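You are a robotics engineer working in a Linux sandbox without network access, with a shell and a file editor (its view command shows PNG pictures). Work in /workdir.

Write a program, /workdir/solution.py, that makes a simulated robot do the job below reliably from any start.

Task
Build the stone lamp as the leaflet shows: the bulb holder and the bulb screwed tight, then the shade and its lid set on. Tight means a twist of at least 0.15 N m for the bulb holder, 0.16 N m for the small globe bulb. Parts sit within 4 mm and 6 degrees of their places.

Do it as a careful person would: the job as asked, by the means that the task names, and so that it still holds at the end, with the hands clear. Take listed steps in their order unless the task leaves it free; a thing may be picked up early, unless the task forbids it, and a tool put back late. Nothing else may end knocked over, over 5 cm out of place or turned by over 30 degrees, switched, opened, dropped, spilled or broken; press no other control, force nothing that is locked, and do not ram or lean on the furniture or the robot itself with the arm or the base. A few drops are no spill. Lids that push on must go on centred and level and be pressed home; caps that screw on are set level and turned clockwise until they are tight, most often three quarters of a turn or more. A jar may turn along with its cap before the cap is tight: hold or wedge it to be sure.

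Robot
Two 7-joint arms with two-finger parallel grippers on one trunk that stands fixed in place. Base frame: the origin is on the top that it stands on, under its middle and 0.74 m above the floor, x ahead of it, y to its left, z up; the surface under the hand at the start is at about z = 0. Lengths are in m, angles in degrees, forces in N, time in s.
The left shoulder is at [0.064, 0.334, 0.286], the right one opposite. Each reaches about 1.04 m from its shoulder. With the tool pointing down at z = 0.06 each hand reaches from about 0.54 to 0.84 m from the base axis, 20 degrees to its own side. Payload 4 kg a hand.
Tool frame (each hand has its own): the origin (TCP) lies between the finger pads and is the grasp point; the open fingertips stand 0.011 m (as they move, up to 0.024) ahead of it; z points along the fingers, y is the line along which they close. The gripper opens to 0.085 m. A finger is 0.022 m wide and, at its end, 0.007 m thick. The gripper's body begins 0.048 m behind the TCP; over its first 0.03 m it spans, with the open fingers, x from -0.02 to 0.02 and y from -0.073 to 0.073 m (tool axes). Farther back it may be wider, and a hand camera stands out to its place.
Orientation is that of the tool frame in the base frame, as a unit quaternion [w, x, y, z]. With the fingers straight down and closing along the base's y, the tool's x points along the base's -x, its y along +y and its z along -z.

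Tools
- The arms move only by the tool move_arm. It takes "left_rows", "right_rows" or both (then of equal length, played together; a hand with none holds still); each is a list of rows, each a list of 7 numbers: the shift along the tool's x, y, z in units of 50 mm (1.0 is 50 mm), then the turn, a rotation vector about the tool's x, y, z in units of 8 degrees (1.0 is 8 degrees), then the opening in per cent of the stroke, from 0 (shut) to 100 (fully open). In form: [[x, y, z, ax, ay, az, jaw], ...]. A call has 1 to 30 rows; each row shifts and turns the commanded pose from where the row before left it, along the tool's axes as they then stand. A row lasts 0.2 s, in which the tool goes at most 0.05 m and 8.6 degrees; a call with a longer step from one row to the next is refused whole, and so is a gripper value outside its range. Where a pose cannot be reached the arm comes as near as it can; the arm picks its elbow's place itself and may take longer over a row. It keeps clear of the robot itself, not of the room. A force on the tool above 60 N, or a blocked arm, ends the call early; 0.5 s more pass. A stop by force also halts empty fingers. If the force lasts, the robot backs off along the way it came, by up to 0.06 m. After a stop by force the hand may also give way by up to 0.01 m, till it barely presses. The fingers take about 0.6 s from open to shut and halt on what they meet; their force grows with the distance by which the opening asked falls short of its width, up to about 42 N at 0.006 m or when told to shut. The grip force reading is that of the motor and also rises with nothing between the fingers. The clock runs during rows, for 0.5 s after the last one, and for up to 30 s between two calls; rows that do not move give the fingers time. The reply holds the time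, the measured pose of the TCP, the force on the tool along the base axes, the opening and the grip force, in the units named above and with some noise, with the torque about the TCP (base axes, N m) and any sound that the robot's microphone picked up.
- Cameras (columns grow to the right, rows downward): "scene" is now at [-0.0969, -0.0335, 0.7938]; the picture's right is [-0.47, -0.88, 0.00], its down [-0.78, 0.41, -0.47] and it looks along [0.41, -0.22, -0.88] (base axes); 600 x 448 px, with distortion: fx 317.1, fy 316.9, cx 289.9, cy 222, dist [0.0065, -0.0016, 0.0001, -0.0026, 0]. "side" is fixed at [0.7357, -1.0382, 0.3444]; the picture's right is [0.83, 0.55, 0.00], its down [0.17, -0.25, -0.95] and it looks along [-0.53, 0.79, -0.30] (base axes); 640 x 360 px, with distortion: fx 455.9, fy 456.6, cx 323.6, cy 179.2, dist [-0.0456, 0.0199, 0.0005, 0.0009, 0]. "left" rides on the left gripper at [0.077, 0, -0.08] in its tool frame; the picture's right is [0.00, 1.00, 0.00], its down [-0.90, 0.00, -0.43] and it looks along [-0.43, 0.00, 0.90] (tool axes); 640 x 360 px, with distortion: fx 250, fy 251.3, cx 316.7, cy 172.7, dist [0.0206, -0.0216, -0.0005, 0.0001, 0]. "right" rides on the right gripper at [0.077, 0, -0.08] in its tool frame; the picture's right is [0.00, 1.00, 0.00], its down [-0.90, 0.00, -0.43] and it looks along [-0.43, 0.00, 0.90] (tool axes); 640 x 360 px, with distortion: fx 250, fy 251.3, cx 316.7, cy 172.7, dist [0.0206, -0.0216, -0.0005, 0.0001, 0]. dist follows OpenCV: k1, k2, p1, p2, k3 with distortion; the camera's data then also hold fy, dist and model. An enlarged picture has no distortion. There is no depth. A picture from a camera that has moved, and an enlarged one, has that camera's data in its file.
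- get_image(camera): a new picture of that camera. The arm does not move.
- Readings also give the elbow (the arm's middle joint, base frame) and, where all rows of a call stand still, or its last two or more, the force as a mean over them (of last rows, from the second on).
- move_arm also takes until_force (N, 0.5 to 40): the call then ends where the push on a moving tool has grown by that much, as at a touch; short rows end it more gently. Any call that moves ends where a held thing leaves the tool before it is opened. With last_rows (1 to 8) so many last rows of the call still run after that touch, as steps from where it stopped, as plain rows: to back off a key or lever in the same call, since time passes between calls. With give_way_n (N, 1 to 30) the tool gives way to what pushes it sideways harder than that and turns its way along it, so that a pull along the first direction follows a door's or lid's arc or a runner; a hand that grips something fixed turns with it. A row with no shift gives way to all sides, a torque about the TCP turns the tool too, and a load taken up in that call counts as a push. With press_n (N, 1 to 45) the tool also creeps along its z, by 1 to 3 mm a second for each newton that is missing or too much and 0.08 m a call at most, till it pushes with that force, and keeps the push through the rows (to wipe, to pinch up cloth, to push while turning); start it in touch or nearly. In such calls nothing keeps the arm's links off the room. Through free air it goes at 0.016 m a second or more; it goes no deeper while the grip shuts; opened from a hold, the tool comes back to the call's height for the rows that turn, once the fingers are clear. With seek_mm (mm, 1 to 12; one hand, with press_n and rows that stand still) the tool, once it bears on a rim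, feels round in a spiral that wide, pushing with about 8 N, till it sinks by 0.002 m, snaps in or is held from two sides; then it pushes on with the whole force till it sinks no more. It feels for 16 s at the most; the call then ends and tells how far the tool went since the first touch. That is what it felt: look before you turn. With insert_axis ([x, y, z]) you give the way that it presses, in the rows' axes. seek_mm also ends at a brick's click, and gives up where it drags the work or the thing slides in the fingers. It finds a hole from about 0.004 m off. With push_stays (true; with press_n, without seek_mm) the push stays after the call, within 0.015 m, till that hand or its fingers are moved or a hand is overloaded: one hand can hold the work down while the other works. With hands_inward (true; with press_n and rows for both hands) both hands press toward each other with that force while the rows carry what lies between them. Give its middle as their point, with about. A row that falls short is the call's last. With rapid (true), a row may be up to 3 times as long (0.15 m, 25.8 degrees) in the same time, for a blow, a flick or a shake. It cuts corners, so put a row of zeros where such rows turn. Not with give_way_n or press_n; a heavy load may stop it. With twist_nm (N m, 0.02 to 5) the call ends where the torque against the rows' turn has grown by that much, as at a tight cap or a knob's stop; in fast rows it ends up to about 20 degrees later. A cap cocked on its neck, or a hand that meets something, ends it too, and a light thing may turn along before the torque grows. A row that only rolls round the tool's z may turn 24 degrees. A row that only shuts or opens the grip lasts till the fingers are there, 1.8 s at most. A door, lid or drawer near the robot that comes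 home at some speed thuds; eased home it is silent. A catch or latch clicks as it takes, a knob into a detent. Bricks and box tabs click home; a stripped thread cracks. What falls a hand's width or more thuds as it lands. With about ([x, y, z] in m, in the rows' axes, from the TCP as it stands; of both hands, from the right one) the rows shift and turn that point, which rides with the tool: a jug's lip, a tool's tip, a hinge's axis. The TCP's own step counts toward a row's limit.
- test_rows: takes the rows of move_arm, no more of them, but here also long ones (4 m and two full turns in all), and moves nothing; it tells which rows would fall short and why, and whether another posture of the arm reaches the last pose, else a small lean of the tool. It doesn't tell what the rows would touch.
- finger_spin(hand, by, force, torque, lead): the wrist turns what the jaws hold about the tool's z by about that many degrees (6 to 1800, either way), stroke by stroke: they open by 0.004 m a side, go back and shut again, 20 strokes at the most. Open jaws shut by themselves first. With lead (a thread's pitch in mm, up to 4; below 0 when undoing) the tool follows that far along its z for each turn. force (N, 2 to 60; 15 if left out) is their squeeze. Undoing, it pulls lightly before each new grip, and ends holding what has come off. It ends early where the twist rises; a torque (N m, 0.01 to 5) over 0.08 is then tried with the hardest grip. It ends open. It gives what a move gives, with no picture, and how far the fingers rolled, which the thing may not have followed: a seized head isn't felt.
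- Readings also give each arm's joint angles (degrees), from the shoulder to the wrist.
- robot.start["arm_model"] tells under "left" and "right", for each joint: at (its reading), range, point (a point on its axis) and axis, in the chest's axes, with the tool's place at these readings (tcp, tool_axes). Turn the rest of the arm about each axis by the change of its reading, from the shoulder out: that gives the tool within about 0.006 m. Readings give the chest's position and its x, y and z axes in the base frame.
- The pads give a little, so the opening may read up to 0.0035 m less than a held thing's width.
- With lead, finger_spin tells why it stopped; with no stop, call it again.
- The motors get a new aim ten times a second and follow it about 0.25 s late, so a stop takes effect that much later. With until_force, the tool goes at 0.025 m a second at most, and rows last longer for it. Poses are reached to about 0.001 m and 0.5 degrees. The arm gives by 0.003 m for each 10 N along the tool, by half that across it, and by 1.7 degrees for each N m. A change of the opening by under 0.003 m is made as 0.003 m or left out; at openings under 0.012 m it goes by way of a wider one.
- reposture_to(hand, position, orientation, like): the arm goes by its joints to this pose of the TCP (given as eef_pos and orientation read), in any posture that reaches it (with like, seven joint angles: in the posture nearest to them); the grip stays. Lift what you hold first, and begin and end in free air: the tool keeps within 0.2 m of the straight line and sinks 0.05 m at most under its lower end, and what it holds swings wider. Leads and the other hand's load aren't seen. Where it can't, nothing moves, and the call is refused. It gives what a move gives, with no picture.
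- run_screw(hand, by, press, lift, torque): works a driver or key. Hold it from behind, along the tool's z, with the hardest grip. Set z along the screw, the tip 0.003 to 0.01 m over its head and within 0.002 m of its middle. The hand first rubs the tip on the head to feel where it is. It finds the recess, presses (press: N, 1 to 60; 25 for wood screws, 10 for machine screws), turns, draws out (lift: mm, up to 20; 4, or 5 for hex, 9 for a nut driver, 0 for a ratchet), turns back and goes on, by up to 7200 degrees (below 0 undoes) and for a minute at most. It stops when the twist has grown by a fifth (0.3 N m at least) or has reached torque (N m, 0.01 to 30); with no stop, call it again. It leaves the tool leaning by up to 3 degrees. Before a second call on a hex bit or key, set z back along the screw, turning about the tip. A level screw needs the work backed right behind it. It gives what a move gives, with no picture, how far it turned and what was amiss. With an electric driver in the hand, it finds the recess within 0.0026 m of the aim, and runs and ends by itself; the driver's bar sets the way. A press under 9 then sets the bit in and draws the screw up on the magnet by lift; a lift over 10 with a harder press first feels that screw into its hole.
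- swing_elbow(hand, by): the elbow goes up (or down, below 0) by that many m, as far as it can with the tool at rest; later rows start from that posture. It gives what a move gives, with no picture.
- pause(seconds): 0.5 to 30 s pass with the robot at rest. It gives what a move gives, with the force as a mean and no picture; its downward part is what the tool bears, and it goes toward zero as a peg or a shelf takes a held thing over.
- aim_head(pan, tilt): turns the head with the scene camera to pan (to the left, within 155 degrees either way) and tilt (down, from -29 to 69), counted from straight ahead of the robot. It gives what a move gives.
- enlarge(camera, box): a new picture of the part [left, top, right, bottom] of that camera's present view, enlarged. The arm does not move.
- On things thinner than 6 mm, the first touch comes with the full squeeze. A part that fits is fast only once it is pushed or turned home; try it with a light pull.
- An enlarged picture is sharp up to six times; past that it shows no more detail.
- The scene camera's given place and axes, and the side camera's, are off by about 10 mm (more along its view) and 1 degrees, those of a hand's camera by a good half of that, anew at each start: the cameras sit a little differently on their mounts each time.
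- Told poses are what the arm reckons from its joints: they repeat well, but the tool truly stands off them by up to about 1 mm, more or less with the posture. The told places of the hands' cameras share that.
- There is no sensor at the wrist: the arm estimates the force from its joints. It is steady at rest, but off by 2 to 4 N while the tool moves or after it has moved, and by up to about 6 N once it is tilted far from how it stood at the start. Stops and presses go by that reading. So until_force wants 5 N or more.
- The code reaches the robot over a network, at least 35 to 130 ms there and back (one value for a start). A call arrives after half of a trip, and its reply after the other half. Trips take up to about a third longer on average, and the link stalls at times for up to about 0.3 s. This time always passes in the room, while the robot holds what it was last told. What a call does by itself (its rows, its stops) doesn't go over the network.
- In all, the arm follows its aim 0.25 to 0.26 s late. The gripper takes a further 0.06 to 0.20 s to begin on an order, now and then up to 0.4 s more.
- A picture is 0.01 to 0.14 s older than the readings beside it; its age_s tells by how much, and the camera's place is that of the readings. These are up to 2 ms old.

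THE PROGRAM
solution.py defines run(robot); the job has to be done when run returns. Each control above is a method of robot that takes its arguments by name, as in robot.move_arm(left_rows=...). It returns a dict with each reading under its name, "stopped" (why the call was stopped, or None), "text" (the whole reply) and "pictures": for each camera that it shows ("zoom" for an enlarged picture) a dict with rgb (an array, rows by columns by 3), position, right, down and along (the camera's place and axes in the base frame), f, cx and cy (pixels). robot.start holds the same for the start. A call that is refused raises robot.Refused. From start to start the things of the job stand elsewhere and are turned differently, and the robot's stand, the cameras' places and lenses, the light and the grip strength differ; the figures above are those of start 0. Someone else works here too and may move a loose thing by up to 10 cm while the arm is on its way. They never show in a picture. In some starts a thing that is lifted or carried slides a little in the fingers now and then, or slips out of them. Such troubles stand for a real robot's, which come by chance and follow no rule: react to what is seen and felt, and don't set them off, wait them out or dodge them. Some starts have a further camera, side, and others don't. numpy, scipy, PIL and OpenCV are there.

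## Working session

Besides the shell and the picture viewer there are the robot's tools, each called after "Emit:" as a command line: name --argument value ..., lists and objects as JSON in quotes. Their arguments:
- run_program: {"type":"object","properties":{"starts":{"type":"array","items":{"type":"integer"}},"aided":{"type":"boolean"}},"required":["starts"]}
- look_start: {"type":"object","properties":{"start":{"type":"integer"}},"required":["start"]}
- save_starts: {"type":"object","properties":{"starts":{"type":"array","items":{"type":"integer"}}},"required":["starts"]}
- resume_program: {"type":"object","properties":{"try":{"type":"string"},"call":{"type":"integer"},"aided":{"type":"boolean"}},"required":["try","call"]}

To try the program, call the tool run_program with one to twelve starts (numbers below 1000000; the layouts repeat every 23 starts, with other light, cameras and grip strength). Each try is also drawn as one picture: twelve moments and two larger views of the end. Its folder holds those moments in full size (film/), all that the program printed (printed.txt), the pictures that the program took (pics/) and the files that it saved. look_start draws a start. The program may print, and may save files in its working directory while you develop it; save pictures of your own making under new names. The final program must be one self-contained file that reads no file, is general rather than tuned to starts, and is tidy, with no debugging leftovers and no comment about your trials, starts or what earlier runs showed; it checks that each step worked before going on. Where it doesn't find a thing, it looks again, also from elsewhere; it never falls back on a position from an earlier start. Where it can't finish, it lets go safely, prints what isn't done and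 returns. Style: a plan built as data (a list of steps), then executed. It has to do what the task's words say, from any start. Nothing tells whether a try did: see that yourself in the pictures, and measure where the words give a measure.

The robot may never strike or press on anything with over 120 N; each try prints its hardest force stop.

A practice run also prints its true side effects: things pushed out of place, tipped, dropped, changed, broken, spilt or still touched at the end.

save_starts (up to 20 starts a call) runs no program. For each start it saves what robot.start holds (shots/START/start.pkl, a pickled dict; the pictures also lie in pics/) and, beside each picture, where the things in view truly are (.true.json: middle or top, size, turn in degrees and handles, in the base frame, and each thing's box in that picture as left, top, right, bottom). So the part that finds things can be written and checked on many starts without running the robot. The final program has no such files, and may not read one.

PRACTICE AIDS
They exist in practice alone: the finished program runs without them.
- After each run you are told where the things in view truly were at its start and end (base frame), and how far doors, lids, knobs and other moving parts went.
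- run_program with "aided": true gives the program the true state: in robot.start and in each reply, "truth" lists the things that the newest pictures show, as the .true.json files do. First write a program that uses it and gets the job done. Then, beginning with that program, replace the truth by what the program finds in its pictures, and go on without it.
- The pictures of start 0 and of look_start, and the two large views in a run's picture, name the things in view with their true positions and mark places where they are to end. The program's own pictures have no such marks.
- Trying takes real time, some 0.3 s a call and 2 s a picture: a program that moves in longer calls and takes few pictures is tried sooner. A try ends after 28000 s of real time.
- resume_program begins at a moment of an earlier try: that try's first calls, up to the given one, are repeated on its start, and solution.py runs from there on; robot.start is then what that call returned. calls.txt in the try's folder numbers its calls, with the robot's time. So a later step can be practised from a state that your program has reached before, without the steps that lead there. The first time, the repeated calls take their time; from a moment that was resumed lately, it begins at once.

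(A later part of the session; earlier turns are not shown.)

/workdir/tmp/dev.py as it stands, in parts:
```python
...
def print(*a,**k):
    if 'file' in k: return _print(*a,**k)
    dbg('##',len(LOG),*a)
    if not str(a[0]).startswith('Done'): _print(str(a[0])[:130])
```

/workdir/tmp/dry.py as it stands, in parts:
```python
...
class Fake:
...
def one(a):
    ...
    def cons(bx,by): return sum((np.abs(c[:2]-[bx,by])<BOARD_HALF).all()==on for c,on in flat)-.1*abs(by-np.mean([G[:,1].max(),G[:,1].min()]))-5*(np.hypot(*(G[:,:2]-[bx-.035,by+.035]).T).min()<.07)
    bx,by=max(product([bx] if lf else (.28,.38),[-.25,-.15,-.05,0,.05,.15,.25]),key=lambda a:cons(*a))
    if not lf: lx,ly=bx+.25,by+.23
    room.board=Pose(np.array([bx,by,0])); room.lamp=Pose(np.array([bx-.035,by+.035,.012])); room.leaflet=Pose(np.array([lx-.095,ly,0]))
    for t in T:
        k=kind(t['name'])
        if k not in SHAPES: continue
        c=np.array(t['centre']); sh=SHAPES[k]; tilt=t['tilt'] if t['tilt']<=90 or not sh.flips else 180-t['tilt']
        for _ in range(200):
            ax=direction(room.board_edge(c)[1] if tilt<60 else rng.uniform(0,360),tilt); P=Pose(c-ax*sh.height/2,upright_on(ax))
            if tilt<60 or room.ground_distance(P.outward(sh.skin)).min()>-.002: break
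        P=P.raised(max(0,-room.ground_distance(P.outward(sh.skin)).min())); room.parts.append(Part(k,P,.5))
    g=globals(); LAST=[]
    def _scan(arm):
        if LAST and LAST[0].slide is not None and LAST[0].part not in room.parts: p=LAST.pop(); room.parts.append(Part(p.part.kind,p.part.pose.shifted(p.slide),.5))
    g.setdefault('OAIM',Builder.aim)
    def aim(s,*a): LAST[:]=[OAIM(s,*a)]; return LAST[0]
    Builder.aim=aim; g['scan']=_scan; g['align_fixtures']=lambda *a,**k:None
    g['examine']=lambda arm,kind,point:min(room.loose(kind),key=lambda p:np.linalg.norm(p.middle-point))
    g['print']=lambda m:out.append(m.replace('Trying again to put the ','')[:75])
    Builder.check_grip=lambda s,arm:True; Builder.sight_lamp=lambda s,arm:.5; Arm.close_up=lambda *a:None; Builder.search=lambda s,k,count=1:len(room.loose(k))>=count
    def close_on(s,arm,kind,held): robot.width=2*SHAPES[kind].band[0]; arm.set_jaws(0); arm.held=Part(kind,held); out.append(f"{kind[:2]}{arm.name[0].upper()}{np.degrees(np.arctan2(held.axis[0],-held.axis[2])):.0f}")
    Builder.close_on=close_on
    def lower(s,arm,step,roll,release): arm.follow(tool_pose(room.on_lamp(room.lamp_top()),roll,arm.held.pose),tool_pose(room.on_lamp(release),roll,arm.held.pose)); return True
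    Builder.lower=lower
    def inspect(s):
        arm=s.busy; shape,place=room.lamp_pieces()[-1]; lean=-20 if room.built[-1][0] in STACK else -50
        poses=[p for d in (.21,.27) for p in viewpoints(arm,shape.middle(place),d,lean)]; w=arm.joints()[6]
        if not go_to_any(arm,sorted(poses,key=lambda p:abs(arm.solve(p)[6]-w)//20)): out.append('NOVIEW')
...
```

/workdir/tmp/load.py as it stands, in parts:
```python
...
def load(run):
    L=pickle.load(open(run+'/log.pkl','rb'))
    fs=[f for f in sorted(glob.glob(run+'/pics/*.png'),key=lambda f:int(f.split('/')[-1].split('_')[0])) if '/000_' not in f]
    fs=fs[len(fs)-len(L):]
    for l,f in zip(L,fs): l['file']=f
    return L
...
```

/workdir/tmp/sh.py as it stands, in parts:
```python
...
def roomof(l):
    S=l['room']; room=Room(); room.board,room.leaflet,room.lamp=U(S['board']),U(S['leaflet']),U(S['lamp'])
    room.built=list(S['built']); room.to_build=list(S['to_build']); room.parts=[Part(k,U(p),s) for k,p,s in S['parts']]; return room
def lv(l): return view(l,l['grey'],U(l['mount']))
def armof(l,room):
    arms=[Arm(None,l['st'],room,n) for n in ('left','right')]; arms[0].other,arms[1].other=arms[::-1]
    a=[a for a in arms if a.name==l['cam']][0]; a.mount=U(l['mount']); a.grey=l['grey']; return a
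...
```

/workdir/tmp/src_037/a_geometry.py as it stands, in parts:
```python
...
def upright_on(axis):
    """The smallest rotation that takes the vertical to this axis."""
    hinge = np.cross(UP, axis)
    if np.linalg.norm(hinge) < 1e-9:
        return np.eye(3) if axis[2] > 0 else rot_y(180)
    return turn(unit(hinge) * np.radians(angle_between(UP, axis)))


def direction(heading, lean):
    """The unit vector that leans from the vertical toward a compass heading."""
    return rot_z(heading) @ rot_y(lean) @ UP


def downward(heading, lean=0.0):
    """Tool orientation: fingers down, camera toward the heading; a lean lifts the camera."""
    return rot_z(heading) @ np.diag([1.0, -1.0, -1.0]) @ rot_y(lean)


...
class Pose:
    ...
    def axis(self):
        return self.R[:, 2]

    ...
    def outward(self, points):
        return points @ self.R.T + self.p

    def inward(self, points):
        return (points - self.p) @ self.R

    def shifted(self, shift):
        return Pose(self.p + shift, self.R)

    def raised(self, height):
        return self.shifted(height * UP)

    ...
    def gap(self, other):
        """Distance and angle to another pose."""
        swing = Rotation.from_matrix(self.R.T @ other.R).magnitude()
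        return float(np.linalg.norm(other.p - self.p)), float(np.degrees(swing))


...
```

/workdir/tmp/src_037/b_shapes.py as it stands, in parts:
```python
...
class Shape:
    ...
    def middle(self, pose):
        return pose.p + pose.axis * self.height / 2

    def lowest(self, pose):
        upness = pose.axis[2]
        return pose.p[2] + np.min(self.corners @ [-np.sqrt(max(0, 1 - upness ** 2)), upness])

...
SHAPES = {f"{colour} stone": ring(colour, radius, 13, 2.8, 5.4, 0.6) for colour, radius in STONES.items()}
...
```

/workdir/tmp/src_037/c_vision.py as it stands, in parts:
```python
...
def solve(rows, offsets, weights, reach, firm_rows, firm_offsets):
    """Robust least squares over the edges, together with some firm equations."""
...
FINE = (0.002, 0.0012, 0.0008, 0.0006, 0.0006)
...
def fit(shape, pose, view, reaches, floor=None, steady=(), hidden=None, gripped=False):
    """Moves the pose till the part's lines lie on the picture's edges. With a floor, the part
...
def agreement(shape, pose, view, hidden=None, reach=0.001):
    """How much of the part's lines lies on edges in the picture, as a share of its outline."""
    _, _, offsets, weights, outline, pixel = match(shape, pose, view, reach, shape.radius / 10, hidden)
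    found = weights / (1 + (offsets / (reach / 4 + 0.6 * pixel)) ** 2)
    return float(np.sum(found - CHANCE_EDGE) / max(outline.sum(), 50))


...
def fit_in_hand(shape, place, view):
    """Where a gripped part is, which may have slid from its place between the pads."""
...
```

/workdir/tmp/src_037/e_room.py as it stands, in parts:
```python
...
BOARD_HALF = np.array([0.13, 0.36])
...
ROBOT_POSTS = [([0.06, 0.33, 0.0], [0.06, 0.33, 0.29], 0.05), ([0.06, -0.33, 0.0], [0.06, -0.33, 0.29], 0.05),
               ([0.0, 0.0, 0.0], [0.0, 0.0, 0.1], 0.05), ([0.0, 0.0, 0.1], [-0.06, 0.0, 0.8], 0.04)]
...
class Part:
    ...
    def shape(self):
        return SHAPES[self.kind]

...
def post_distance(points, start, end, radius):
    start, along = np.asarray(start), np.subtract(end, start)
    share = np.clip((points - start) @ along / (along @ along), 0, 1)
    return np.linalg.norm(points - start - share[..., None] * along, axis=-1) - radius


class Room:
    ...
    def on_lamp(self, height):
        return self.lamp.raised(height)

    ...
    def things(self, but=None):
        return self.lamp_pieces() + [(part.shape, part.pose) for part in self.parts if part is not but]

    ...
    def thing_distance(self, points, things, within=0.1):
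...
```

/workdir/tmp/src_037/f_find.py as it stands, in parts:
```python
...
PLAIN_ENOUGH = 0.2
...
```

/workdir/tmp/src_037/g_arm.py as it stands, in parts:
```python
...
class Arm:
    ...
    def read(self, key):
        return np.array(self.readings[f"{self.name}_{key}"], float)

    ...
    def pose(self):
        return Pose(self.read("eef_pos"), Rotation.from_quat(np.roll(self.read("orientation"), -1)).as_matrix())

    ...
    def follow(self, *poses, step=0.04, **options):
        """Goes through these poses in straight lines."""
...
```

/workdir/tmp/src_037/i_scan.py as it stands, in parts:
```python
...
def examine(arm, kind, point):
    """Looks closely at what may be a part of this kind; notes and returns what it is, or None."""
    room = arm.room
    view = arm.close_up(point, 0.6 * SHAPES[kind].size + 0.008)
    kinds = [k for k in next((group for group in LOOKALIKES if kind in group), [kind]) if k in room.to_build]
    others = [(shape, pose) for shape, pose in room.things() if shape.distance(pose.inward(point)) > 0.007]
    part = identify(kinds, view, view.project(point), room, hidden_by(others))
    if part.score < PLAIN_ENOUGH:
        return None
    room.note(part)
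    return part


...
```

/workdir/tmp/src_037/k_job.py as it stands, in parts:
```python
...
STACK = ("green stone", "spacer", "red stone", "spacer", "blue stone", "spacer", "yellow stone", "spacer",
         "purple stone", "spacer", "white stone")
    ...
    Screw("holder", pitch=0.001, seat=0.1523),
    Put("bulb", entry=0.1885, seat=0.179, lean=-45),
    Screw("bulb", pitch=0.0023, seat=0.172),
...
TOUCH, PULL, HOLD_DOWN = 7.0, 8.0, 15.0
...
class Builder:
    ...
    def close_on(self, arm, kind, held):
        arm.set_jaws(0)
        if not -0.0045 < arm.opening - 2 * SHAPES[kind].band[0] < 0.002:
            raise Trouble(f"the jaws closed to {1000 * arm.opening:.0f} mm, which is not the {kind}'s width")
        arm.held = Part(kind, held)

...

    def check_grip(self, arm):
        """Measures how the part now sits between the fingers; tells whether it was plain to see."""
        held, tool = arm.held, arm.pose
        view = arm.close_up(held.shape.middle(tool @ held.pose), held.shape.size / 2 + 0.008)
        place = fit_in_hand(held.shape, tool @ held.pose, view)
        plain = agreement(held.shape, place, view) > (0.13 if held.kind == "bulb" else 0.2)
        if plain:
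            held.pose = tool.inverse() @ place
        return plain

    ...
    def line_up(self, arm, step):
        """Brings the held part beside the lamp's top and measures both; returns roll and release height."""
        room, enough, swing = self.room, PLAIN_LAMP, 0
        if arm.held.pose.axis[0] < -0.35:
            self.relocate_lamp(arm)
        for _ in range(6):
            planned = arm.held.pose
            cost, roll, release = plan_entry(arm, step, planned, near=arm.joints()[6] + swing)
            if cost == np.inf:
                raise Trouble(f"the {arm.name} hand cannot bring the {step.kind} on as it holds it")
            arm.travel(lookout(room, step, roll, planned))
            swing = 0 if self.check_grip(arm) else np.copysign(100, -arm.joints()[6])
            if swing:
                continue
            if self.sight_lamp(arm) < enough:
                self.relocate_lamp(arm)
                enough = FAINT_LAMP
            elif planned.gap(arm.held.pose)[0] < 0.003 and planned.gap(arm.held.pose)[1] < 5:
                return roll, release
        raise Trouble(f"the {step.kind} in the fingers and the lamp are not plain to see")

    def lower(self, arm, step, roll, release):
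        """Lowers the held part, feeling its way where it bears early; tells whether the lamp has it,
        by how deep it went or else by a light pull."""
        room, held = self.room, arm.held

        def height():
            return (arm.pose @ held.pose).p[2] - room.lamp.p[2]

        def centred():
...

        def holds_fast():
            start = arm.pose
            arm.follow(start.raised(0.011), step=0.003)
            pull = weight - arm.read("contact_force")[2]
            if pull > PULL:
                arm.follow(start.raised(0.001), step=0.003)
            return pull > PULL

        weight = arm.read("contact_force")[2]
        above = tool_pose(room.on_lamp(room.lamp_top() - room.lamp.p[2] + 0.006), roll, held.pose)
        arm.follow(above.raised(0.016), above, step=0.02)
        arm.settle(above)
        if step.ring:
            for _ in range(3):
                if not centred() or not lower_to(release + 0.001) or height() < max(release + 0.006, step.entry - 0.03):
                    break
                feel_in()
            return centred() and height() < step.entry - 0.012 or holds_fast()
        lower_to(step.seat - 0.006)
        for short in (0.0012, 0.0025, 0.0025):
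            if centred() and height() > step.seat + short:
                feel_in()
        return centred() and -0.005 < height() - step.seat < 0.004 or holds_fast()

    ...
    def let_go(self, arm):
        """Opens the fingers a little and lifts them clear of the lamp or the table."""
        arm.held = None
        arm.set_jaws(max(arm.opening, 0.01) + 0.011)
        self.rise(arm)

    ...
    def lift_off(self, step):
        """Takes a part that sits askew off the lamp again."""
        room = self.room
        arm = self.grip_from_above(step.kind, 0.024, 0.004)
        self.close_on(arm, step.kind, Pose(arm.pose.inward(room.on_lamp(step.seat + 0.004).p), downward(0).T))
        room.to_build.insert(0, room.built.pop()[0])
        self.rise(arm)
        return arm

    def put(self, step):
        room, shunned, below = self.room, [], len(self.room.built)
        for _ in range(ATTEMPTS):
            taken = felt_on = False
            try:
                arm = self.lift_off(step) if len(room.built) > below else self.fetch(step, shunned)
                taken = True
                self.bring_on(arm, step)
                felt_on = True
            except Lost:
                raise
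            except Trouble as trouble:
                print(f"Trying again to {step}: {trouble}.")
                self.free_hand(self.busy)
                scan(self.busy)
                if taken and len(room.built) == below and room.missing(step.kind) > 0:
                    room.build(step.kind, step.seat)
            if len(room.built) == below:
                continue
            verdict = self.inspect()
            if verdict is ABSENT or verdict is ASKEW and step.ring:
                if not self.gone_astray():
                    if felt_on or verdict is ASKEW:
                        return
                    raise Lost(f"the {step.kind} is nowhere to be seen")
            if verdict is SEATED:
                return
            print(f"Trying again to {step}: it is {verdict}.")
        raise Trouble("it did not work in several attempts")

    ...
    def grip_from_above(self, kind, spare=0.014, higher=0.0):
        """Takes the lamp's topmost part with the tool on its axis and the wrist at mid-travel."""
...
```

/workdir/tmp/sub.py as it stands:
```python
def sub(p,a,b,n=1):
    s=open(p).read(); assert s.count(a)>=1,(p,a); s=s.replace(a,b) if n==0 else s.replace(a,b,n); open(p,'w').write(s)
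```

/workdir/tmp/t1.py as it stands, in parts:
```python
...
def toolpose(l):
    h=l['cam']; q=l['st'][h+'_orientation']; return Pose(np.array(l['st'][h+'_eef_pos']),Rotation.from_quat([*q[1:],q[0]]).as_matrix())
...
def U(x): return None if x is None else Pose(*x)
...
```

```bash
cd /workdir && cp -r src tmp/src_good12 && for s in 46:"get at" 50:"not reach" 52:"get where" 52:"askew" 60:"get at" 68:"not plain"; do n=${s%%:*}; k=${s#*:}; echo "== $n"; b=3; [ $n = 68 ] && b=13; [ "$k" = askew ] && b=6; grep -B$b -A2 "$k" runs/037_start$n/dbg.txt | cut -c1-175; done
```

```text
== 46
 0.16 0.14 0.14 0.26 0.19 0.14 0.23 0.24 0.15   lamp pic 131 moved [2.1, 1.0] score 0.36 
   inspect pic 132 seated ['m0.48 off1.6 dz-0.2 tilt0.8']
## 133 Done: screw the holder tight.
## 133 Trying again to put the bulb on: no hand can get at the bulb.
12 bulb right pic 140 at [429.1, -600.7, 26.8] tilt 79 score 0.44 lean -45.0 slant 34 cost 0.26 space 35.8 slack 28 
   lamp pic 141 moved [-0.8, 0.7] score 0.37 
== 50
   inspect pic 84 seated ['m0.24 off0.6 dz0.0 tilt1.1']
## 85 Done: put the spacer on.
4 blue stone right pic 86 at [152.5, 464.4, 18.5] tilt 0 score 0.41 lean 32.0 slant 32 cost 0.75 space 21.3 slack 32 
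## 87 Trying again to put the blue stone on: the right hand does not reach a pose it needs.
4 blue stone left pic 89 at [152.8, 462.9, 18.5] tilt 0 score 0.44 lean -32.0 slant 32 cost 1.46 space 26.3 slack 12 
   lamp pic 90 moved [-0.6, -1.6] score 0.45 
== 52
10 white stone right pic 113 at [150.5, 364.5, 14.1] tilt 30 score 0.58 lean 75.0 slant 47 cost 1.47 space 7.5 slack 39 
   grip pic 114  open 37.8 moved [0.9, -0.6, -0.7] lean 76.3 
   lamp pic 115 moved [0.0, 0.0] score 0.07 
## 116 Trying again to put the white stone on: the right hand does not get where it should.
   ! right move_arm ['until_force'] 636.5 stopped in row 15 (right hand): the force on the tool changed by as mu  [376.1, -30.0, 41.0] 
   release z 9.0 F [ 1.1  1.8 -2.4]
== 52
   grip pic 135  open 32.8 moved [1.5, -1.7, -3.1] lean -55.1 
   lamp pic 136 moved [-0.3, 2.2] score 0.39 
   grip pic 137  open 32.8 moved [0.5, 0.1, 0.3] lean -59.3 
   lamp pic 138 moved [0.4, 0.3] score 0.4 
   ! left move_arm ['until_force'] 1137.2 stopped in row 6 (left hand): the force on the tool changed by as much  [259.4, 45.7, 243.3] 
   release z 181.3 F [-6.5  0.8  6.5]
   inspect pic 141 askew ['m0.27 off2.8 dz2.6 tilt5.5', 'm0.41 off3.2 dz2.7 tilt4.7', 'm0.49 off3.8 dz2.2 tilt0.5']
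## 142 Trying again to put the bulb on: it is askew.
   lamp pic 142 moved [-0.8, -0.6] score 0.42 
   grip pic 143  open 32.8 moved [1.3, -2.3, 1.6] lean -1.9 
== 60
   release z 131.0 F [2.1 0.1 0.4]
   inspect pic 110 seated ['m0.40 off1.2 dz-0.7 tilt1.2']
## 111 Done: put the spacer on.
## 111 Trying again to put the white stone on: no hand can get at the white stone.
10 white stone right pic 114 at [349.3, 434.9, 6.5] tilt 0 score 0.67 lean 32.0 slant 32 cost 0.67 space 27.4 slack 21 
   grip pic 115  open 38.1 moved [0.3, -1.2, -0.4] lean 32.4 
== 68
 0.15 0.27 0.35 0.29 0.37   ! right move_arm [] 901.6 stopped in row 1 (right hand): the held thing left the tool; the comma  [342.8, 185.4, 197.9] 
 0.29 0.32 0.29 0.24 0.29 0.32   ! right move_arm [] 972.5 stopped in row 1 (right hand): the held thing left the tool; the comma  [342.4, 183.1, 197.8] 
 0.36 0.39 0.36   lamp pic 135 moved [1.9, 0.6] score 0.4 
   inspect pic 136 seated ['m0.43 off3.2 dz-2.2 tilt0.5']
## 137 Done: screw the holder tight.
12 bulb right pic 138 at [486.3, -114.8, 26.3] tilt 74 score 0.46 lean -45.0 slant 30 cost 0.25 space 47.0 slack 25 
   lamp pic 139 moved [-1.6, -0.6] score 0.4 
   grip pic 140 UNCLEAR open 32.9 moved [0.0, 0.0, 0.0] lean -45.0 
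   grip pic 141 UNCLEAR open 32.9 moved [0.0, 0.0, 0.0] lean -45.0 
   grip pic 142 UNCLEAR open 32.9 moved [0.0, 0.0, 0.0] lean -45.0 
   grip pic 143 UNCLEAR open 32.9 moved [0.0, 0.0, 0.0] lean -45.0 
   grip pic 144 UNCLEAR open 32.9 moved [0.0, 0.0, 0.0] lean -45.0 
   grip pic 145 UNCLEAR open 32.9 moved [0.0, 0.0, 0.0] lean -45.0 
## 146 Trying again to put the bulb on: the bulb in the fingers and the lamp are not plain to see.
   ! right move_arm ['until_force'] 1061.9 stopped in row 15 (right hand): the force on the tool changed by as mu  [268.5, -10.7, 42.2] 
   release z 6.4 F [-2.4 -0.7  0.5]
```

```bash
cd /workdir && python3 - <<'E'
exec(open('tmp/sh.py').read().split("if __name__")[0])
for r,k,i in (('037_start46','bulb',132),('037_start60','white stone',110)):
    L=load('runs/'+r); l=L[i]; print(r,[(np.round(Part(q,U(p)).middle*1e3).tolist(),round(U(p).tilt),round(s,2)) for q,p,s in l['room']['parts'] if q==k])
    first=[j for j in range(1,i) if any(q==k for q,_,_ in L[j]['room']['parts']) and not any(q==k for q,_,_ in L[j-1]['room']['parts'])]; print(first)
    room=roomof(l); print([(p.kind,np.round(p.middle*1e3).tolist()) for p in room.parts],room.board.p)
L=load('runs/037_start52')
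for i in (113,114,115,116): l=L[i]; a=armof(l,roomof(l)); print(i,l['by'][0],a.name,a.pose.p.round(3),(a.signs*a.read('joint angles')).round(),a.solve(a.pose).round())
L=load('runs/037_start50')
for i in (85,86,87): l=L[i]; a=armof(l,roomof(l)); print(i,l['by'][0],a.name,a.pose.p.round(3),(a.signs*a.read('joint angles')).round(),a.solve(a.pose).round(),a.other.pose.p.round(2))
E
python3 tmp/sh.py 037_start68 4 140 141 142 143 && cp tmp/a.png tmp/b.png && python3 tmp/sh.py 037_start52 4 115 139 140 141 && python3 -c "
import cv2,numpy as np
a,b=cv2.imread('tmp/b.png'),cv2.imread('tmp/a.png'); cv2.imwrite('tmp/a.png',np.vstack([a,b]))"; grep -A14 "it is askew" runs/037_start52/dbg.txt | cut -c1-170 | tail -12
```

```text
037_start46 [([-15.0, -32.0, 16.0], 85, 0.21)]
[60]
[('shade', [375.0, -344.0, 51.0]), ('lid', [501.0, -594.0, 26.0]), ('bulb', [-15.0, -32.0, 16.0])] [ 0.37824686 -0.25159881  0.        ]
037_start60 [([-29.0, 48.0, 19.0], 90, 0.24)]
[46]
[('shade', [307.0, -242.0, 51.0]), ('holder', [203.0, -171.0, 30.0]), ('white stone', [-29.0, 48.0, 19.0]), ('lid', [231.0, -24.0, 26.0]), ('bulb', [373.0, -331.0, 14.0])] [0.28019189 0.05092658 0.        ]
113 examine right [0.19  0.343 0.082] [ 62.  62.   8.  53.  28.  65. -78.] [ 65.  62.   0.  54.  35.  66. -81.]
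114 check_grip right [0.297 0.007 0.209] [ 167. -108.  -67.   90.  -36.   87.  -66.] [  21.   53.    0.   89.   49.  100. -151.]
115 sight_lamp right [0.297 0.007 0.209] [ 167. -108.  -67.   90.  -36.   87.  -66.] [  21.   53.    0.   89.   49.  100. -151.]
116 scan right [ 0.376 -0.029  0.121] [ 154. -100.  -70.  109.  -66.   76.  -37.] [  15.   40.    0.  108.   52.   60. -143.]
85 scan right [0.172 0.433 0.088] [ 52.  77.  70.  53. -55.  53. -24.] [ 73.  61.   0.  55.  32.  46. -66.] [0.16 0.67 0.38]
86 examine right [0.172 0.433 0.088] [ 52.  77.  70.  53. -55.  53. -24.] [ 73.  61.   0.  55.  32.  46. -66.] [0.16 0.67 0.38]
87 scan right [0.163 0.443 0.23 ] [ 58.  68.  73.  39. -49.  68. -27.] [ 74.  55.   0.  41.  25.  63. -54.] [0.16 0.67 0.38]
   lamp pic 144 moved [1.6, 2.3] score 0.27 
   grip pic 145  open 32.8 moved [0.4, 0.1, -0.1] lean -2.1 
   lamp pic 146 moved [0.0, 0.2] score 0.31 
   ! left move_arm ['until_force'] 1181.8 stopped in row 6 (left hand): the force on the tool changed by as much  [250.0, 43.3, 252.6] 
   release z 181.4 F [-2.8 -1.8  8.3]
   inspect pic 147 seated ['m0.31 off2.6 dz2.3 tilt1.9']
## 148 Done: put the bulb on.
   lamp pic 148 moved [-0.9, 0.0] score 0.39 
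   ! left finger_spin ['hand', 'by', 'force', 'torque', 'lead'] 1308.4 the twist at the wrist rose to the torque asked for  [249.0, 43.0, 241.1] 346.0
 0.26 0.28 0.26 0.30 0.55 0.60 0.61   lamp pic 149 moved [0.0, -1.5] score 0.57 
   inspect pic 150 seated ['m0.45 off1.9 dz1.4 tilt1.6']
## 151 Done: screw the bulb tight.
```

View /workdir/tmp/a.png

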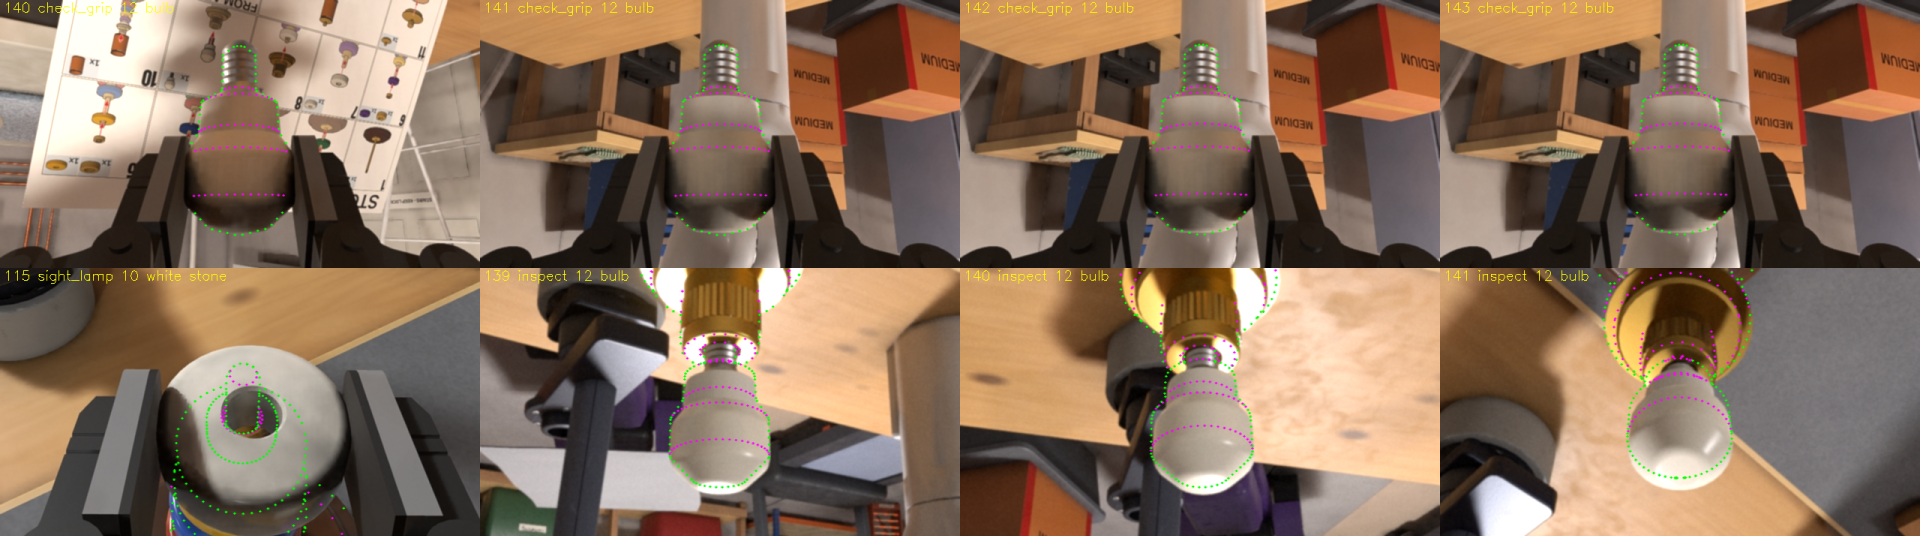

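```bash
cd /workdir && cat > tmp/t47.py <<'E'
exec(open('tmp/sh.py').read().split("if __name__")[0])
import glob,multiprocessing as mp
def one(r):
    L=load(r); o=[]
    for i,l in enumerate(L):
        if l['by'][0]=='check_grip' and l['held'][0]=='bulb':
            v=lv(l); sh=SHAPES['bulb']; P=toolpose(l)@U(l['held'][1]); Q=fit_in_hand(sh,P,v)
            wrong=max(agreement(sh,fit(sh,Q.shifted(v.tool.R@d),v,FINE,gripped=True),v) for d in ([.012,0,0],[-.012,0,0],[0,0,.012],[0,0,-.012]))
            o.append(f"{agreement(sh,Q,v):.2f}/{wrong:.2f}/{P.gap(Q)[0]*1e3:.0f}")
    return r[5:]+' '+' '.join(o[:9])
with mp.Pool(2) as P:
    for o in P.map(one,sorted(glob.glob('runs/03[67]_start*'))): print(o)
E
python3 tmp/t47.py
```

```text
036_start30 0.18/0.02/1
036_start33 0.35/0.05/1
036_start34 0.34/0.02/3
036_start35 0.32/0.01/7 0.31/0.08/1 0.34/0.08/0
036_start36 0.28/0.03/4 0.22/-0.01/0
036_start37 0.23/0.07/1 0.27/0.12/1 0.21/0.07/1 0.01/0.02/4 0.09/0.13/11 0.04/-0.01/3 0.08/0.04/2 -0.00/0.03/4 0.09/0.08/3
036_start41 0.37/0.06/1
036_start43 0.26/0.03/1
036_start44 0.28/-0.04/3
036_start45 
037_start46 0.29/0.02/2
037_start47 0.21/0.03/4 0.23/0.02/0
037_start48 0.21/0.02/1
037_start49 0.19/0.00/2
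037_start50 0.52/0.09/4 0.39/0.05/1
037_start51 0.24/0.01/2
037_start52 0.21/0.04/4 0.19/0.01/1 0.25/-0.06/3 0.22/-0.06/0
037_start54 0.13/-0.10/2
037_start55 0.18/0.02/0
037_start60 0.25/0.07/2
037_start62 0.17/0.01/2
037_start68 0.12/-0.01/2 0.10/-0.01/1 0.09/-0.00/1 0.09/-0.00/1 0.09/-0.01/1 0.09/-0.01/1 0.22/-0.00/1
```

```bash
cd /workdir && python3 - <<'E'
exec(open('tmp/sub.py').read())
K='src/k_job.py'
sub(K,'''    def check_grip(self, arm):
        """Measures how the part now sits between the fingers; tells whether it was plain to see."""
''','''    def check_grip(self, arm, second_look):
        """Measures how the part now sits between the fingers; tells whether it was plain to see.
        At a second look faint edges will do if they lie where they were expected."""
''')
sub(K,'''        plain = agreement(held.shape, place, view) > (0.13 if held.kind == "bulb" else 0.2)
''','''        far, swing = place.gap(tool @ held.pose)
        enough = (0.13 if held.kind == "bulb" else 0.2) * (0.55 if second_look and far < 0.0025 and swing < 8 else 1)
        plain = agreement(held.shape, place, view) > enough
''')
sub(K,'swing = 0 if self.check_grip(arm) else','swing = 0 if self.check_grip(arm, second_look=swing != 0) else')
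sub(K,'''        def holds_fast():
            start = arm.pose
            arm.follow(start.raised(0.011), step=0.003)
            pull = weight - arm.read("contact_force")[2]
            if pull > PULL:
                arm.follow(start.raised(0.001), step=0.003)
            return pull > PULL

''','')
sub(K,'''        weight = arm.read("contact_force")[2]
        above''','''        unloaded = arm.read("contact_force")[2]
        above''')
sub(K,'or holds_fast()','or self.holds_fast(arm, unloaded)',0)
sub(K,'''    def lower(self, arm''','''    def holds_fast(self, arm, unloaded):
        """Pulls the held part up a little; tells whether the lamp hangs on to it, and if so gives way again."""
        start = arm.pose
        arm.follow(start.raised(0.011), step=0.003)
        fast = unloaded - arm.read("contact_force")[2] > PULL
        if fast:
            arm.follow(start.raised(0.001), step=0.003)
        return fast

    def lower(self, arm''')
sub(K,'''        """Takes a part that sits askew off the lamp again."""
        room = self.room
        arm = self.grip_from_above(step.kind, 0.024, 0.004)
        self.close_on(arm, step.kind, Pose(arm.pose.inward(room.on_lamp(step.seat + 0.004).p), downward(0).T))
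''','''        """Takes a part that seems askew off the lamp again and returns the arm that has it;
        returns None if its thread has caught after all."""
        room = self.room
        arm = self.grip_from_above(step.kind, 0.024, 0.004)
        unloaded = arm.read("contact_force")[2]
        self.close_on(arm, step.kind, Pose(arm.pose.inward(room.on_lamp(step.seat + 0.004).p), downward(0).T))
        if self.holds_fast(arm, unloaded):
            self.let_go(arm)
            return None
''')
sub(K,'''                taken = True
''','''                if arm is None:
                    return
                taken = True
''')
sub(K,'entry=0.1885, seat=0.179,','entry=0.1885, seat=0.1805,')
sub('src/i_scan.py','''    if part.score < PLAIN_ENOUGH:
''','''    if part.score < PLAIN_ENOUGH or min(post_distance(part.middle, *post) for post in ROBOT_POSTS) < 0.015:
''')
D='tmp/dry.py'
sub(D,'Builder.check_grip=lambda s,arm:True','Builder.check_grip=lambda s,arm,**k:True')
sub(D,"""        for _ in range(200):""","""        if seed>=100 and k in('shade','holder','lid'):
            tilt=sh.lying[0]
            for _ in range(300):
                c=room.board.outward(np.append(rng.uniform(-1,1,2)*(BOARD_HALF-.04),.03)); P=Pose(c,upright_on(direction(rng.uniform(0,360),tilt))); P=P.shifted(c-sh.middle(P)); P=P.raised(.012-sh.lowest(P))
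                if room.thing_distance(P.outward(sh.skin),room.things()).min()>.02: break
            room.parts.append(Part(k,P,.5)); continue
        if seed>=100 and k in STACK: continue
        for _ in range(200):""")
sub(D,"    def _scan(arm):\n","""    def _scan(arm):
        for p in room.parts:
            if p.score==0:
                t=p.pose.tilt; out.append(f'[{t:.0f}]'); t=min([0]*(p.kind!='bulb')+list(p.shape.lying)+[180]*p.shape.flips,key=lambda s:abs(s-t)*(1.3 if s==0 else 1)); c=p.middle
                P=Pose(c,upright_on(direction(np.degrees(np.arctan2(*p.pose.axis[1::-1])),t%180))); P=P.shifted(c-p.shape.middle(P)); p.pose=P.raised(.012-p.shape.lowest(P)); p.score=.5
""")
E
time timeout 570 python3 tmp/dry.py 100 0 1 3 6 7 12 2>&1 | cut -c1-620
```

```text
0 b0.38,-0.25 7s r395 hoR-75 buR-45 shR-60 lid on: no hand can get at the lid. STOP put the lid on: the lid is nowhere to be seen
1 b0.28,0.25 8s r209 hoL-90 bulb on: no hand can get at the bulb. STOP put the bulb on: the bulb is nowhere to be seen
3 b0.28,0.05 2s r67 holder on: no hand can get at the holder. STOP put the holder on: the holder is nowhere to be seen
6 b0.28,0 8s r490 hoL75 buR-45 shL60 lid on: no hand can get at the lid. STOP put the lid on: the lid is nowhere to be seen
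7 b0.28,-0.25 0s r78 holder on: no hand can get at the holder. STOP put the holder on: the holder is nowhere to be seen
12 b0.38,0.15 6s r430 hoL-90 buR-45 shR45 lid on: no hand can get at the lid. STOP put the lid on: the lid is nowhere to be seen
real	0m16.240s
user	0m30.632s
sys	0m0.830s
```

```bash
cd /workdir && ls && ls src tmp | head -150 && wc -l src/*.py
```

```text
__pycache__
pics
runs
shots
solution.py
src
start0
tmp
src:
a_geometry.py
b_shapes.py
c_vision.py
d_hand.py
e_room.py
f_find.py
g_arm.py
h_survey.py
i_scan.py
j_plan.py
k_job.py

tmp:
a.png
b.png
base.py
build.sh
chroma.py
dev.py
dry.py
dry0.txt
gt.pkl
k.py
leaf.py
load.py
lst.py
m0.png
m1.png
m2.png
mk.sh
mont.py
mounts.pkl
o32.pkl
probe_lib.py
prof.py
res.py
restore.py
sh.py
src_034
src_036
src_037
src_good12
sub.py
t1.py
t10.py
t11.py
t12.py
t13.py
t14.py
t15.py
t16.py
t17.py
t18.py
t19.py
t2.py
t20.py
t21.py
t22.py
t23.py
t24.py
t25.py
t26.py
t27.py
t28.py
t29.py
t3.py
t30.py
t31.py
t32.py
t33.py
t34.py
t35.py
t36.py
t37.py
t38.py
t39.py
t4.py
t40.py
t41.py
t42.py
t43.py
t44.py
t45.py
t46.py
t47.py
t5.py
t6.py
t7.py
t8.py
t9.py
var.py
why.sh
x1.py
x2.py
x3.py
x4.py
x5.py
x6.py
x7.py
x8.py
x9.py
xl.py
xlib.py
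  117 src/a_geometry.py
  123 src/b_shapes.py
  217 src/c_vision.py
   59 src/d_hand.py
  121 src/e_room.py
   90 src/f_find.py
  256 src/g_arm.py
  219 src/h_survey.py
   71 src/i_scan.py
  239 src/j_plan.py
  505 src/k_job.py
 2017 total
```

```bash
cd /workdir && cat src/a_geometry.py src/b_shapes.py
```

```text
"""Builds the stone lamp: stones and spacers onto the rod, then holder, bulb, shade and lid.

All lengths are in metres and all angles in degrees, except in the profiles (millimetres).
"""
from contextlib import suppress
from dataclasses import dataclass, field
from functools import lru_cache
from itertools import islice, product, takewhile

import cv2
import numpy as np
from scipy.spatial.transform import Rotation

UP = np.array([0.0, 0.0, 1.0])


class Trouble(Exception):
    """A step did not work out; the message says what was seen or felt."""


class Lost(Trouble):
    """A part is not to be found anywhere."""


# ----------------------------------------------------------------------------- geometry

def unit(v):
    return v / (np.linalg.norm(v, axis=-1, keepdims=True) + 1e-12)


def turn(vector):
    return Rotation.from_rotvec(vector).as_matrix()


def rot_z(degrees):
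    c, s = np.cos(np.radians(degrees)), np.sin(np.radians(degrees))
    return np.array([[c, -s, 0], [s, c, 0], [0, 0, 1]])


def rot_y(degrees):
    c, s = np.cos(np.radians(degrees)), np.sin(np.radians(degrees))
    return np.array([[c, 0, s], [0, 1, 0], [-s, 0, c]])


def angle_between(a, b):
    return float(np.degrees(np.arccos(np.clip(unit(a) @ unit(b), -1, 1))))


def wrap(degrees):
    return (degrees + 180) % 360 - 180


def upright_on(axis):
    """The smallest rotation that takes the vertical to this axis."""
    hinge = np.cross(UP, axis)
    if np.linalg.norm(hinge) < 1e-9:
        return np.eye(3) if axis[2] > 0 else rot_y(180)
    return turn(unit(hinge) * np.radians(angle_between(UP, axis)))


def direction(heading, lean):
    """The unit vector that leans from the vertical toward a compass heading."""
    return rot_z(heading) @ rot_y(lean) @ UP


def downward(heading, lean=0.0):
    """Tool orientation: fingers down, camera toward the heading; a lean lifts the camera."""
    return rot_z(heading) @ np.diag([1.0, -1.0, -1.0]) @ rot_y(lean)


@dataclass
class Pose:
    p: np.ndarray
    R: np.ndarray = field(default_factory=lambda: np.eye(3))

    def __matmul__(self, other):
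        return Pose(self.p + self.R @ other.p, self.R @ other.R)

    @property
    def axis(self):
        return self.R[:, 2]

    @property
    def tilt(self):
        return angle_between(self.axis, UP)

    def inverse(self):
        return Pose(-self.R.T @ self.p, self.R.T)

    def outward(self, points):
        return points @ self.R.T + self.p

    def inward(self, points):
        return (points - self.p) @ self.R

    def shifted(self, shift):
        return Pose(self.p + shift, self.R)

    def raised(self, height):
        return self.shifted(height * UP)

    def toward(self, other, share):
        swing = Rotation.from_matrix(self.R.T @ other.R).as_rotvec()
        return Pose(self.p + share * (other.p - self.p), self.R @ turn(share * swing))

    def gap(self, other):
        """Distance and angle to another pose."""
        swing = Rotation.from_matrix(self.R.T @ other.R).magnitude()
        return float(np.linalg.norm(other.p - self.p)), float(np.degrees(swing))


def box_distance(points, middle, half):
    """Signed distance of points from boxes that lie along the axes."""
    q = np.abs(points - middle) - half
    return np.linalg.norm(np.maximum(q, 0), axis=-1) + np.minimum(q.max(axis=-1), 0)


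# ----------------------------------------------------------------------------- the parts

class Shape:
    """A turned part. The profile lists (radius, height) counter-clockwise from the underside;
    a third entry marks a corner that shows as a line even where it is no outline. The band
    (radius, from, to) is where the pads take it, lying is its tilt once it has fallen over, and
    its paint is to be seen on at least the share fill of it."""

    CELL, BORDER = 0.0001, 0.01

    def __init__(self, paint, profile, band=(0, 0, 0), lying=(), flips=False, fill=0.7):
        self.paint, self.band, self.lying, self.flips, self.fill = paint, np.array(band) / 1000, lying, flips, fill
        self.corners = np.array([c[:2] for c in profile], float) / 1000
        self.sharp = np.array([len(c) > 2 for c in profile])
        self.radius, self.height = self.corners.max(axis=0)
        self.size = float(np.hypot(2 * self.radius, self.height))
        self.sides = np.roll(self.corners, -1, axis=0) - self.corners
        self.normals = unit(self.sides[:, ::-1] * [1, -1])
        self.extent = np.array([self.radius + self.BORDER, self.height + 2 * self.BORDER])
        solid = np.zeros((self.extent[::-1] / self.CELL + 2).astype(int), np.uint8)
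        cv2.fillPoly(solid, [np.round((self.corners + [0, self.BORDER]) / self.CELL).astype(np.int32)], 1)
        outside, inside = (cv2.distanceTransform(m, cv2.DIST_L2, 5) for m in (1 - solid, solid))
        self.section = (outside - inside) * self.CELL
        self.skin = self._skin()

    def _skin(self, spacing=0.005):
        rings = []
        for corner, side in zip(self.corners, self.sides):
            for share in np.arange(0, 1, spacing / max(np.linalg.norm(side), spacing)):
                r, z = corner + share * side
                a = np.linspace(0, 2 * np.pi, max(1, int(2.4 * np.pi * r / spacing)), endpoint=False)
                rings.append(np.column_stack([r * np.cos(a), r * np.sin(a), z + 0 * a]))
        return np.vstack(rings)

    def middle(self, pose):
        return pose.p + pose.axis * self.height / 2

    def lowest(self, pose):
        upness = pose.axis[2]
        return pose.p[2] + np.min(self.corners @ [-np.sqrt(max(0, 1 - upness ** 2)), upness])

    def flipped(self, pose):
        return pose @ Pose(self.height * UP, rot_y(180))

    def distance(self, points):
        """Signed distance of points (in the part's frame) from the part."""
        r, z = np.hypot(points[..., 0], points[..., 1]), points[..., 2] + self.BORDER
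        near_r, near_z = np.minimum(r, self.extent[0]), np.clip(z, 0, self.extent[1])
        within = self.section[(near_z / self.CELL + 0.5).astype(int), (near_r / self.CELL + 0.5).astype(int)]
        return within + np.hypot(r - near_r, z - near_z)

    def blocks(self, points, rays, length=None):
        """Whether rays from these points run through the part (its own frame)."""
        steps = np.concatenate([np.arange(0.0006, 0.005, 0.0007), np.arange(0.005, length or self.size, 0.0018)])
        return (self.distance(points[:, None] + steps[:, None] * rays[:, None]) < -0.00025).any(axis=1)

    def lines(self, eye, spacing):
        """Points of the lines seen from the eye, the direction across each line, and which of
        the points lie on the outline against the background (all in the part's frame)."""
        far, facing = np.hypot(eye[0], eye[1]) + 1e-9, np.arctan2(eye[1], eye[0])
        counts = np.where(self.corners[:, 0] > 0, np.maximum(12, 2 * np.pi * self.corners[:, 0] / spacing), 0).astype(int)
        ring = np.repeat(np.arange(len(counts)), counts)
        around = np.concatenate([(np.arange(n) + 0.5) * 2 * np.pi / n for n in counts if n])
        sight = np.column_stack([far * np.cos(around), np.full(len(ring), eye[2])]) - self.corners[ring]
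        after, before = self.normals[ring], self.normals[ring - 1]
        shows_after, shows_before = (sight * after).sum(1) > 0, (sight * before).sum(1) > 0
        bulges = before[:, 0] * after[:, 1] > before[:, 1] * after[:, 0]
        rim = (shows_after != shows_before) & bulges
        keep = rim | (shows_after & shows_before & self.sharp[ring])
        spots, angles, rims = [self.corners[ring][keep]], [around[keep]], [rim[keep]]
        normals, slopes = [(after + before)[keep]], [np.zeros((keep.sum(), 2))]
        for corner, side, normal in zip(self.corners, self.sides, self.normals):
            n = int(np.linalg.norm(side) / spacing)
            cosine = (corner @ normal - normal[1] * eye[2]) / (normal[0] * far + 1e-12)
            if n and normal[0] > 0 and corner[0] > 0 and abs(cosine) < 1:
                spots.append(np.tile(corner + np.outer((np.arange(n) + 0.5) / n, side), (2, 1)))
                angles.append(np.repeat([np.arccos(cosine), -np.arccos(cosine)], n))
                rims.append(np.ones(2 * n, bool))
                normals.append(np.tile(normal, (2 * n, 1)))
                slopes.append(np.tile(side, (2 * n, 1)))
        a, rim, slopes = np.concatenate(angles) + facing, np.concatenate(rims), np.vstack(slopes)

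        def spun(rz):
            return np.column_stack([rz[:, 0] * np.cos(a), rz[:, 0] * np.sin(a), rz[:, 1]])

        points = spun(np.vstack(spots))
        along = np.where(slopes.any(axis=1)[:, None], spun(slopes), np.column_stack([-np.sin(a), np.cos(a), 0 * a]))
        rays = unit(eye - points)
        across = unit(np.cross(rays, along))
        across *= np.where((across * spun(np.vstack(normals))).sum(1) < 0, -1, 1)[:, None]
        seen = ~self.blocks(points, rays)
        points, across, rays, rim = points[seen], across[seen], rays[seen], rim[seen]
        return points, across, rim & ~self.blocks(points + 0.0006 * across, -rays)


def ring(paint, radius, height, round_off, bore, chamfer):
    """A ring with rounded outer edges and a chamfered bore."""
    a = np.radians([0, 30, 60, 90])
    low = [(radius - round_off * (1 - np.sin(t)), round_off * (1 - np.cos(t))) for t in a]
    high = [(r, height - z) for r, z in low[::-1]]
    inner = [(bore + chamfer, height, 1), (bore, height - chamfer, 1), (bore, chamfer, 1), (bore + chamfer, 0, 1)]
    return Shape(paint, low + high + inner, (radius, 0.7 * round_off, height - 0.7 * round_off), (90,), flips=True)


STONES = {"green": 28.85, "red": 26.85, "blue": 24.85, "yellow": 22.85, "purple": 20.85, "white": 19.05}
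SHAPES = {f"{colour} stone": ring(colour, radius, 13, 2.8, 5.4, 0.6) for colour, radius in STONES.items()}
SHAPES.update({
    "spacer": ring("brass", 10.95, 9, 1.1, 5.55, 0.7),
    "holder": Shape("brass", [(5.3, 0, 1), (29.2, 0), (29.2, 3, 1), (24.8, 3), (24.8, 9.2, 1), (23.5, 10.8), (13.4, 11),
                              (13.8, 19), (13.8, 31), (13.4, 35.1), (12.4, 36.2, 1), (7, 36.2, 1), (6.0, 35.1, 1),
                              (6.0, 20)], (13.8, 15, 35), (116,)),
    "bulb": Shape("white", [(0, 0), (2.5, 0), (5.4, 2.8), (5.4, 15, 1), (12, 19.2, 1), (12.4, 28.4, 1), (16.5, 35.5, 1),
                            (16.5, 47.6, 1), (8.7, 55.9), (0, 57.9)], (16.5, 35.5, 47.6), (75, 95)),
    "shade": Shape("amber", [(25.5, 0, 1), (28.8, 0, 1), (28.8, 5, 1), (28.8, 73, 1), (28.8, 78, 1), (25.5, 78, 1)],
                   (29, 45, 78), (90,), flips=True, fill=0.45),
    "lid": Shape("brass", [(0, 0), (23.4, 0), (25, 1.5, 1), (25, 7), (28.8, 7), (28.8, 8.8), (4, 14), (4, 16.3),
                           (7.8, 18.4), (7.8, 26.2), (6.2, 27.9, 1), (0, 27.9)], (7.9, 18.4, 26.2), (140,)),
})
FOOT = Shape("brown", [(0, 0), (63, 0), (64.7, 2), (64.7, 12), (63, 14.6), (55.5, 18), (52, 23, 1), (0, 23)])
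ROD = Shape("brass", [(0, 23), (20, 23), (21, 24.6), (21, 26.2), (19, 27.4), (4.9, 29.5), (4.9, 157.2), (3.9, 160, 1),
                      (0, 160)])
```

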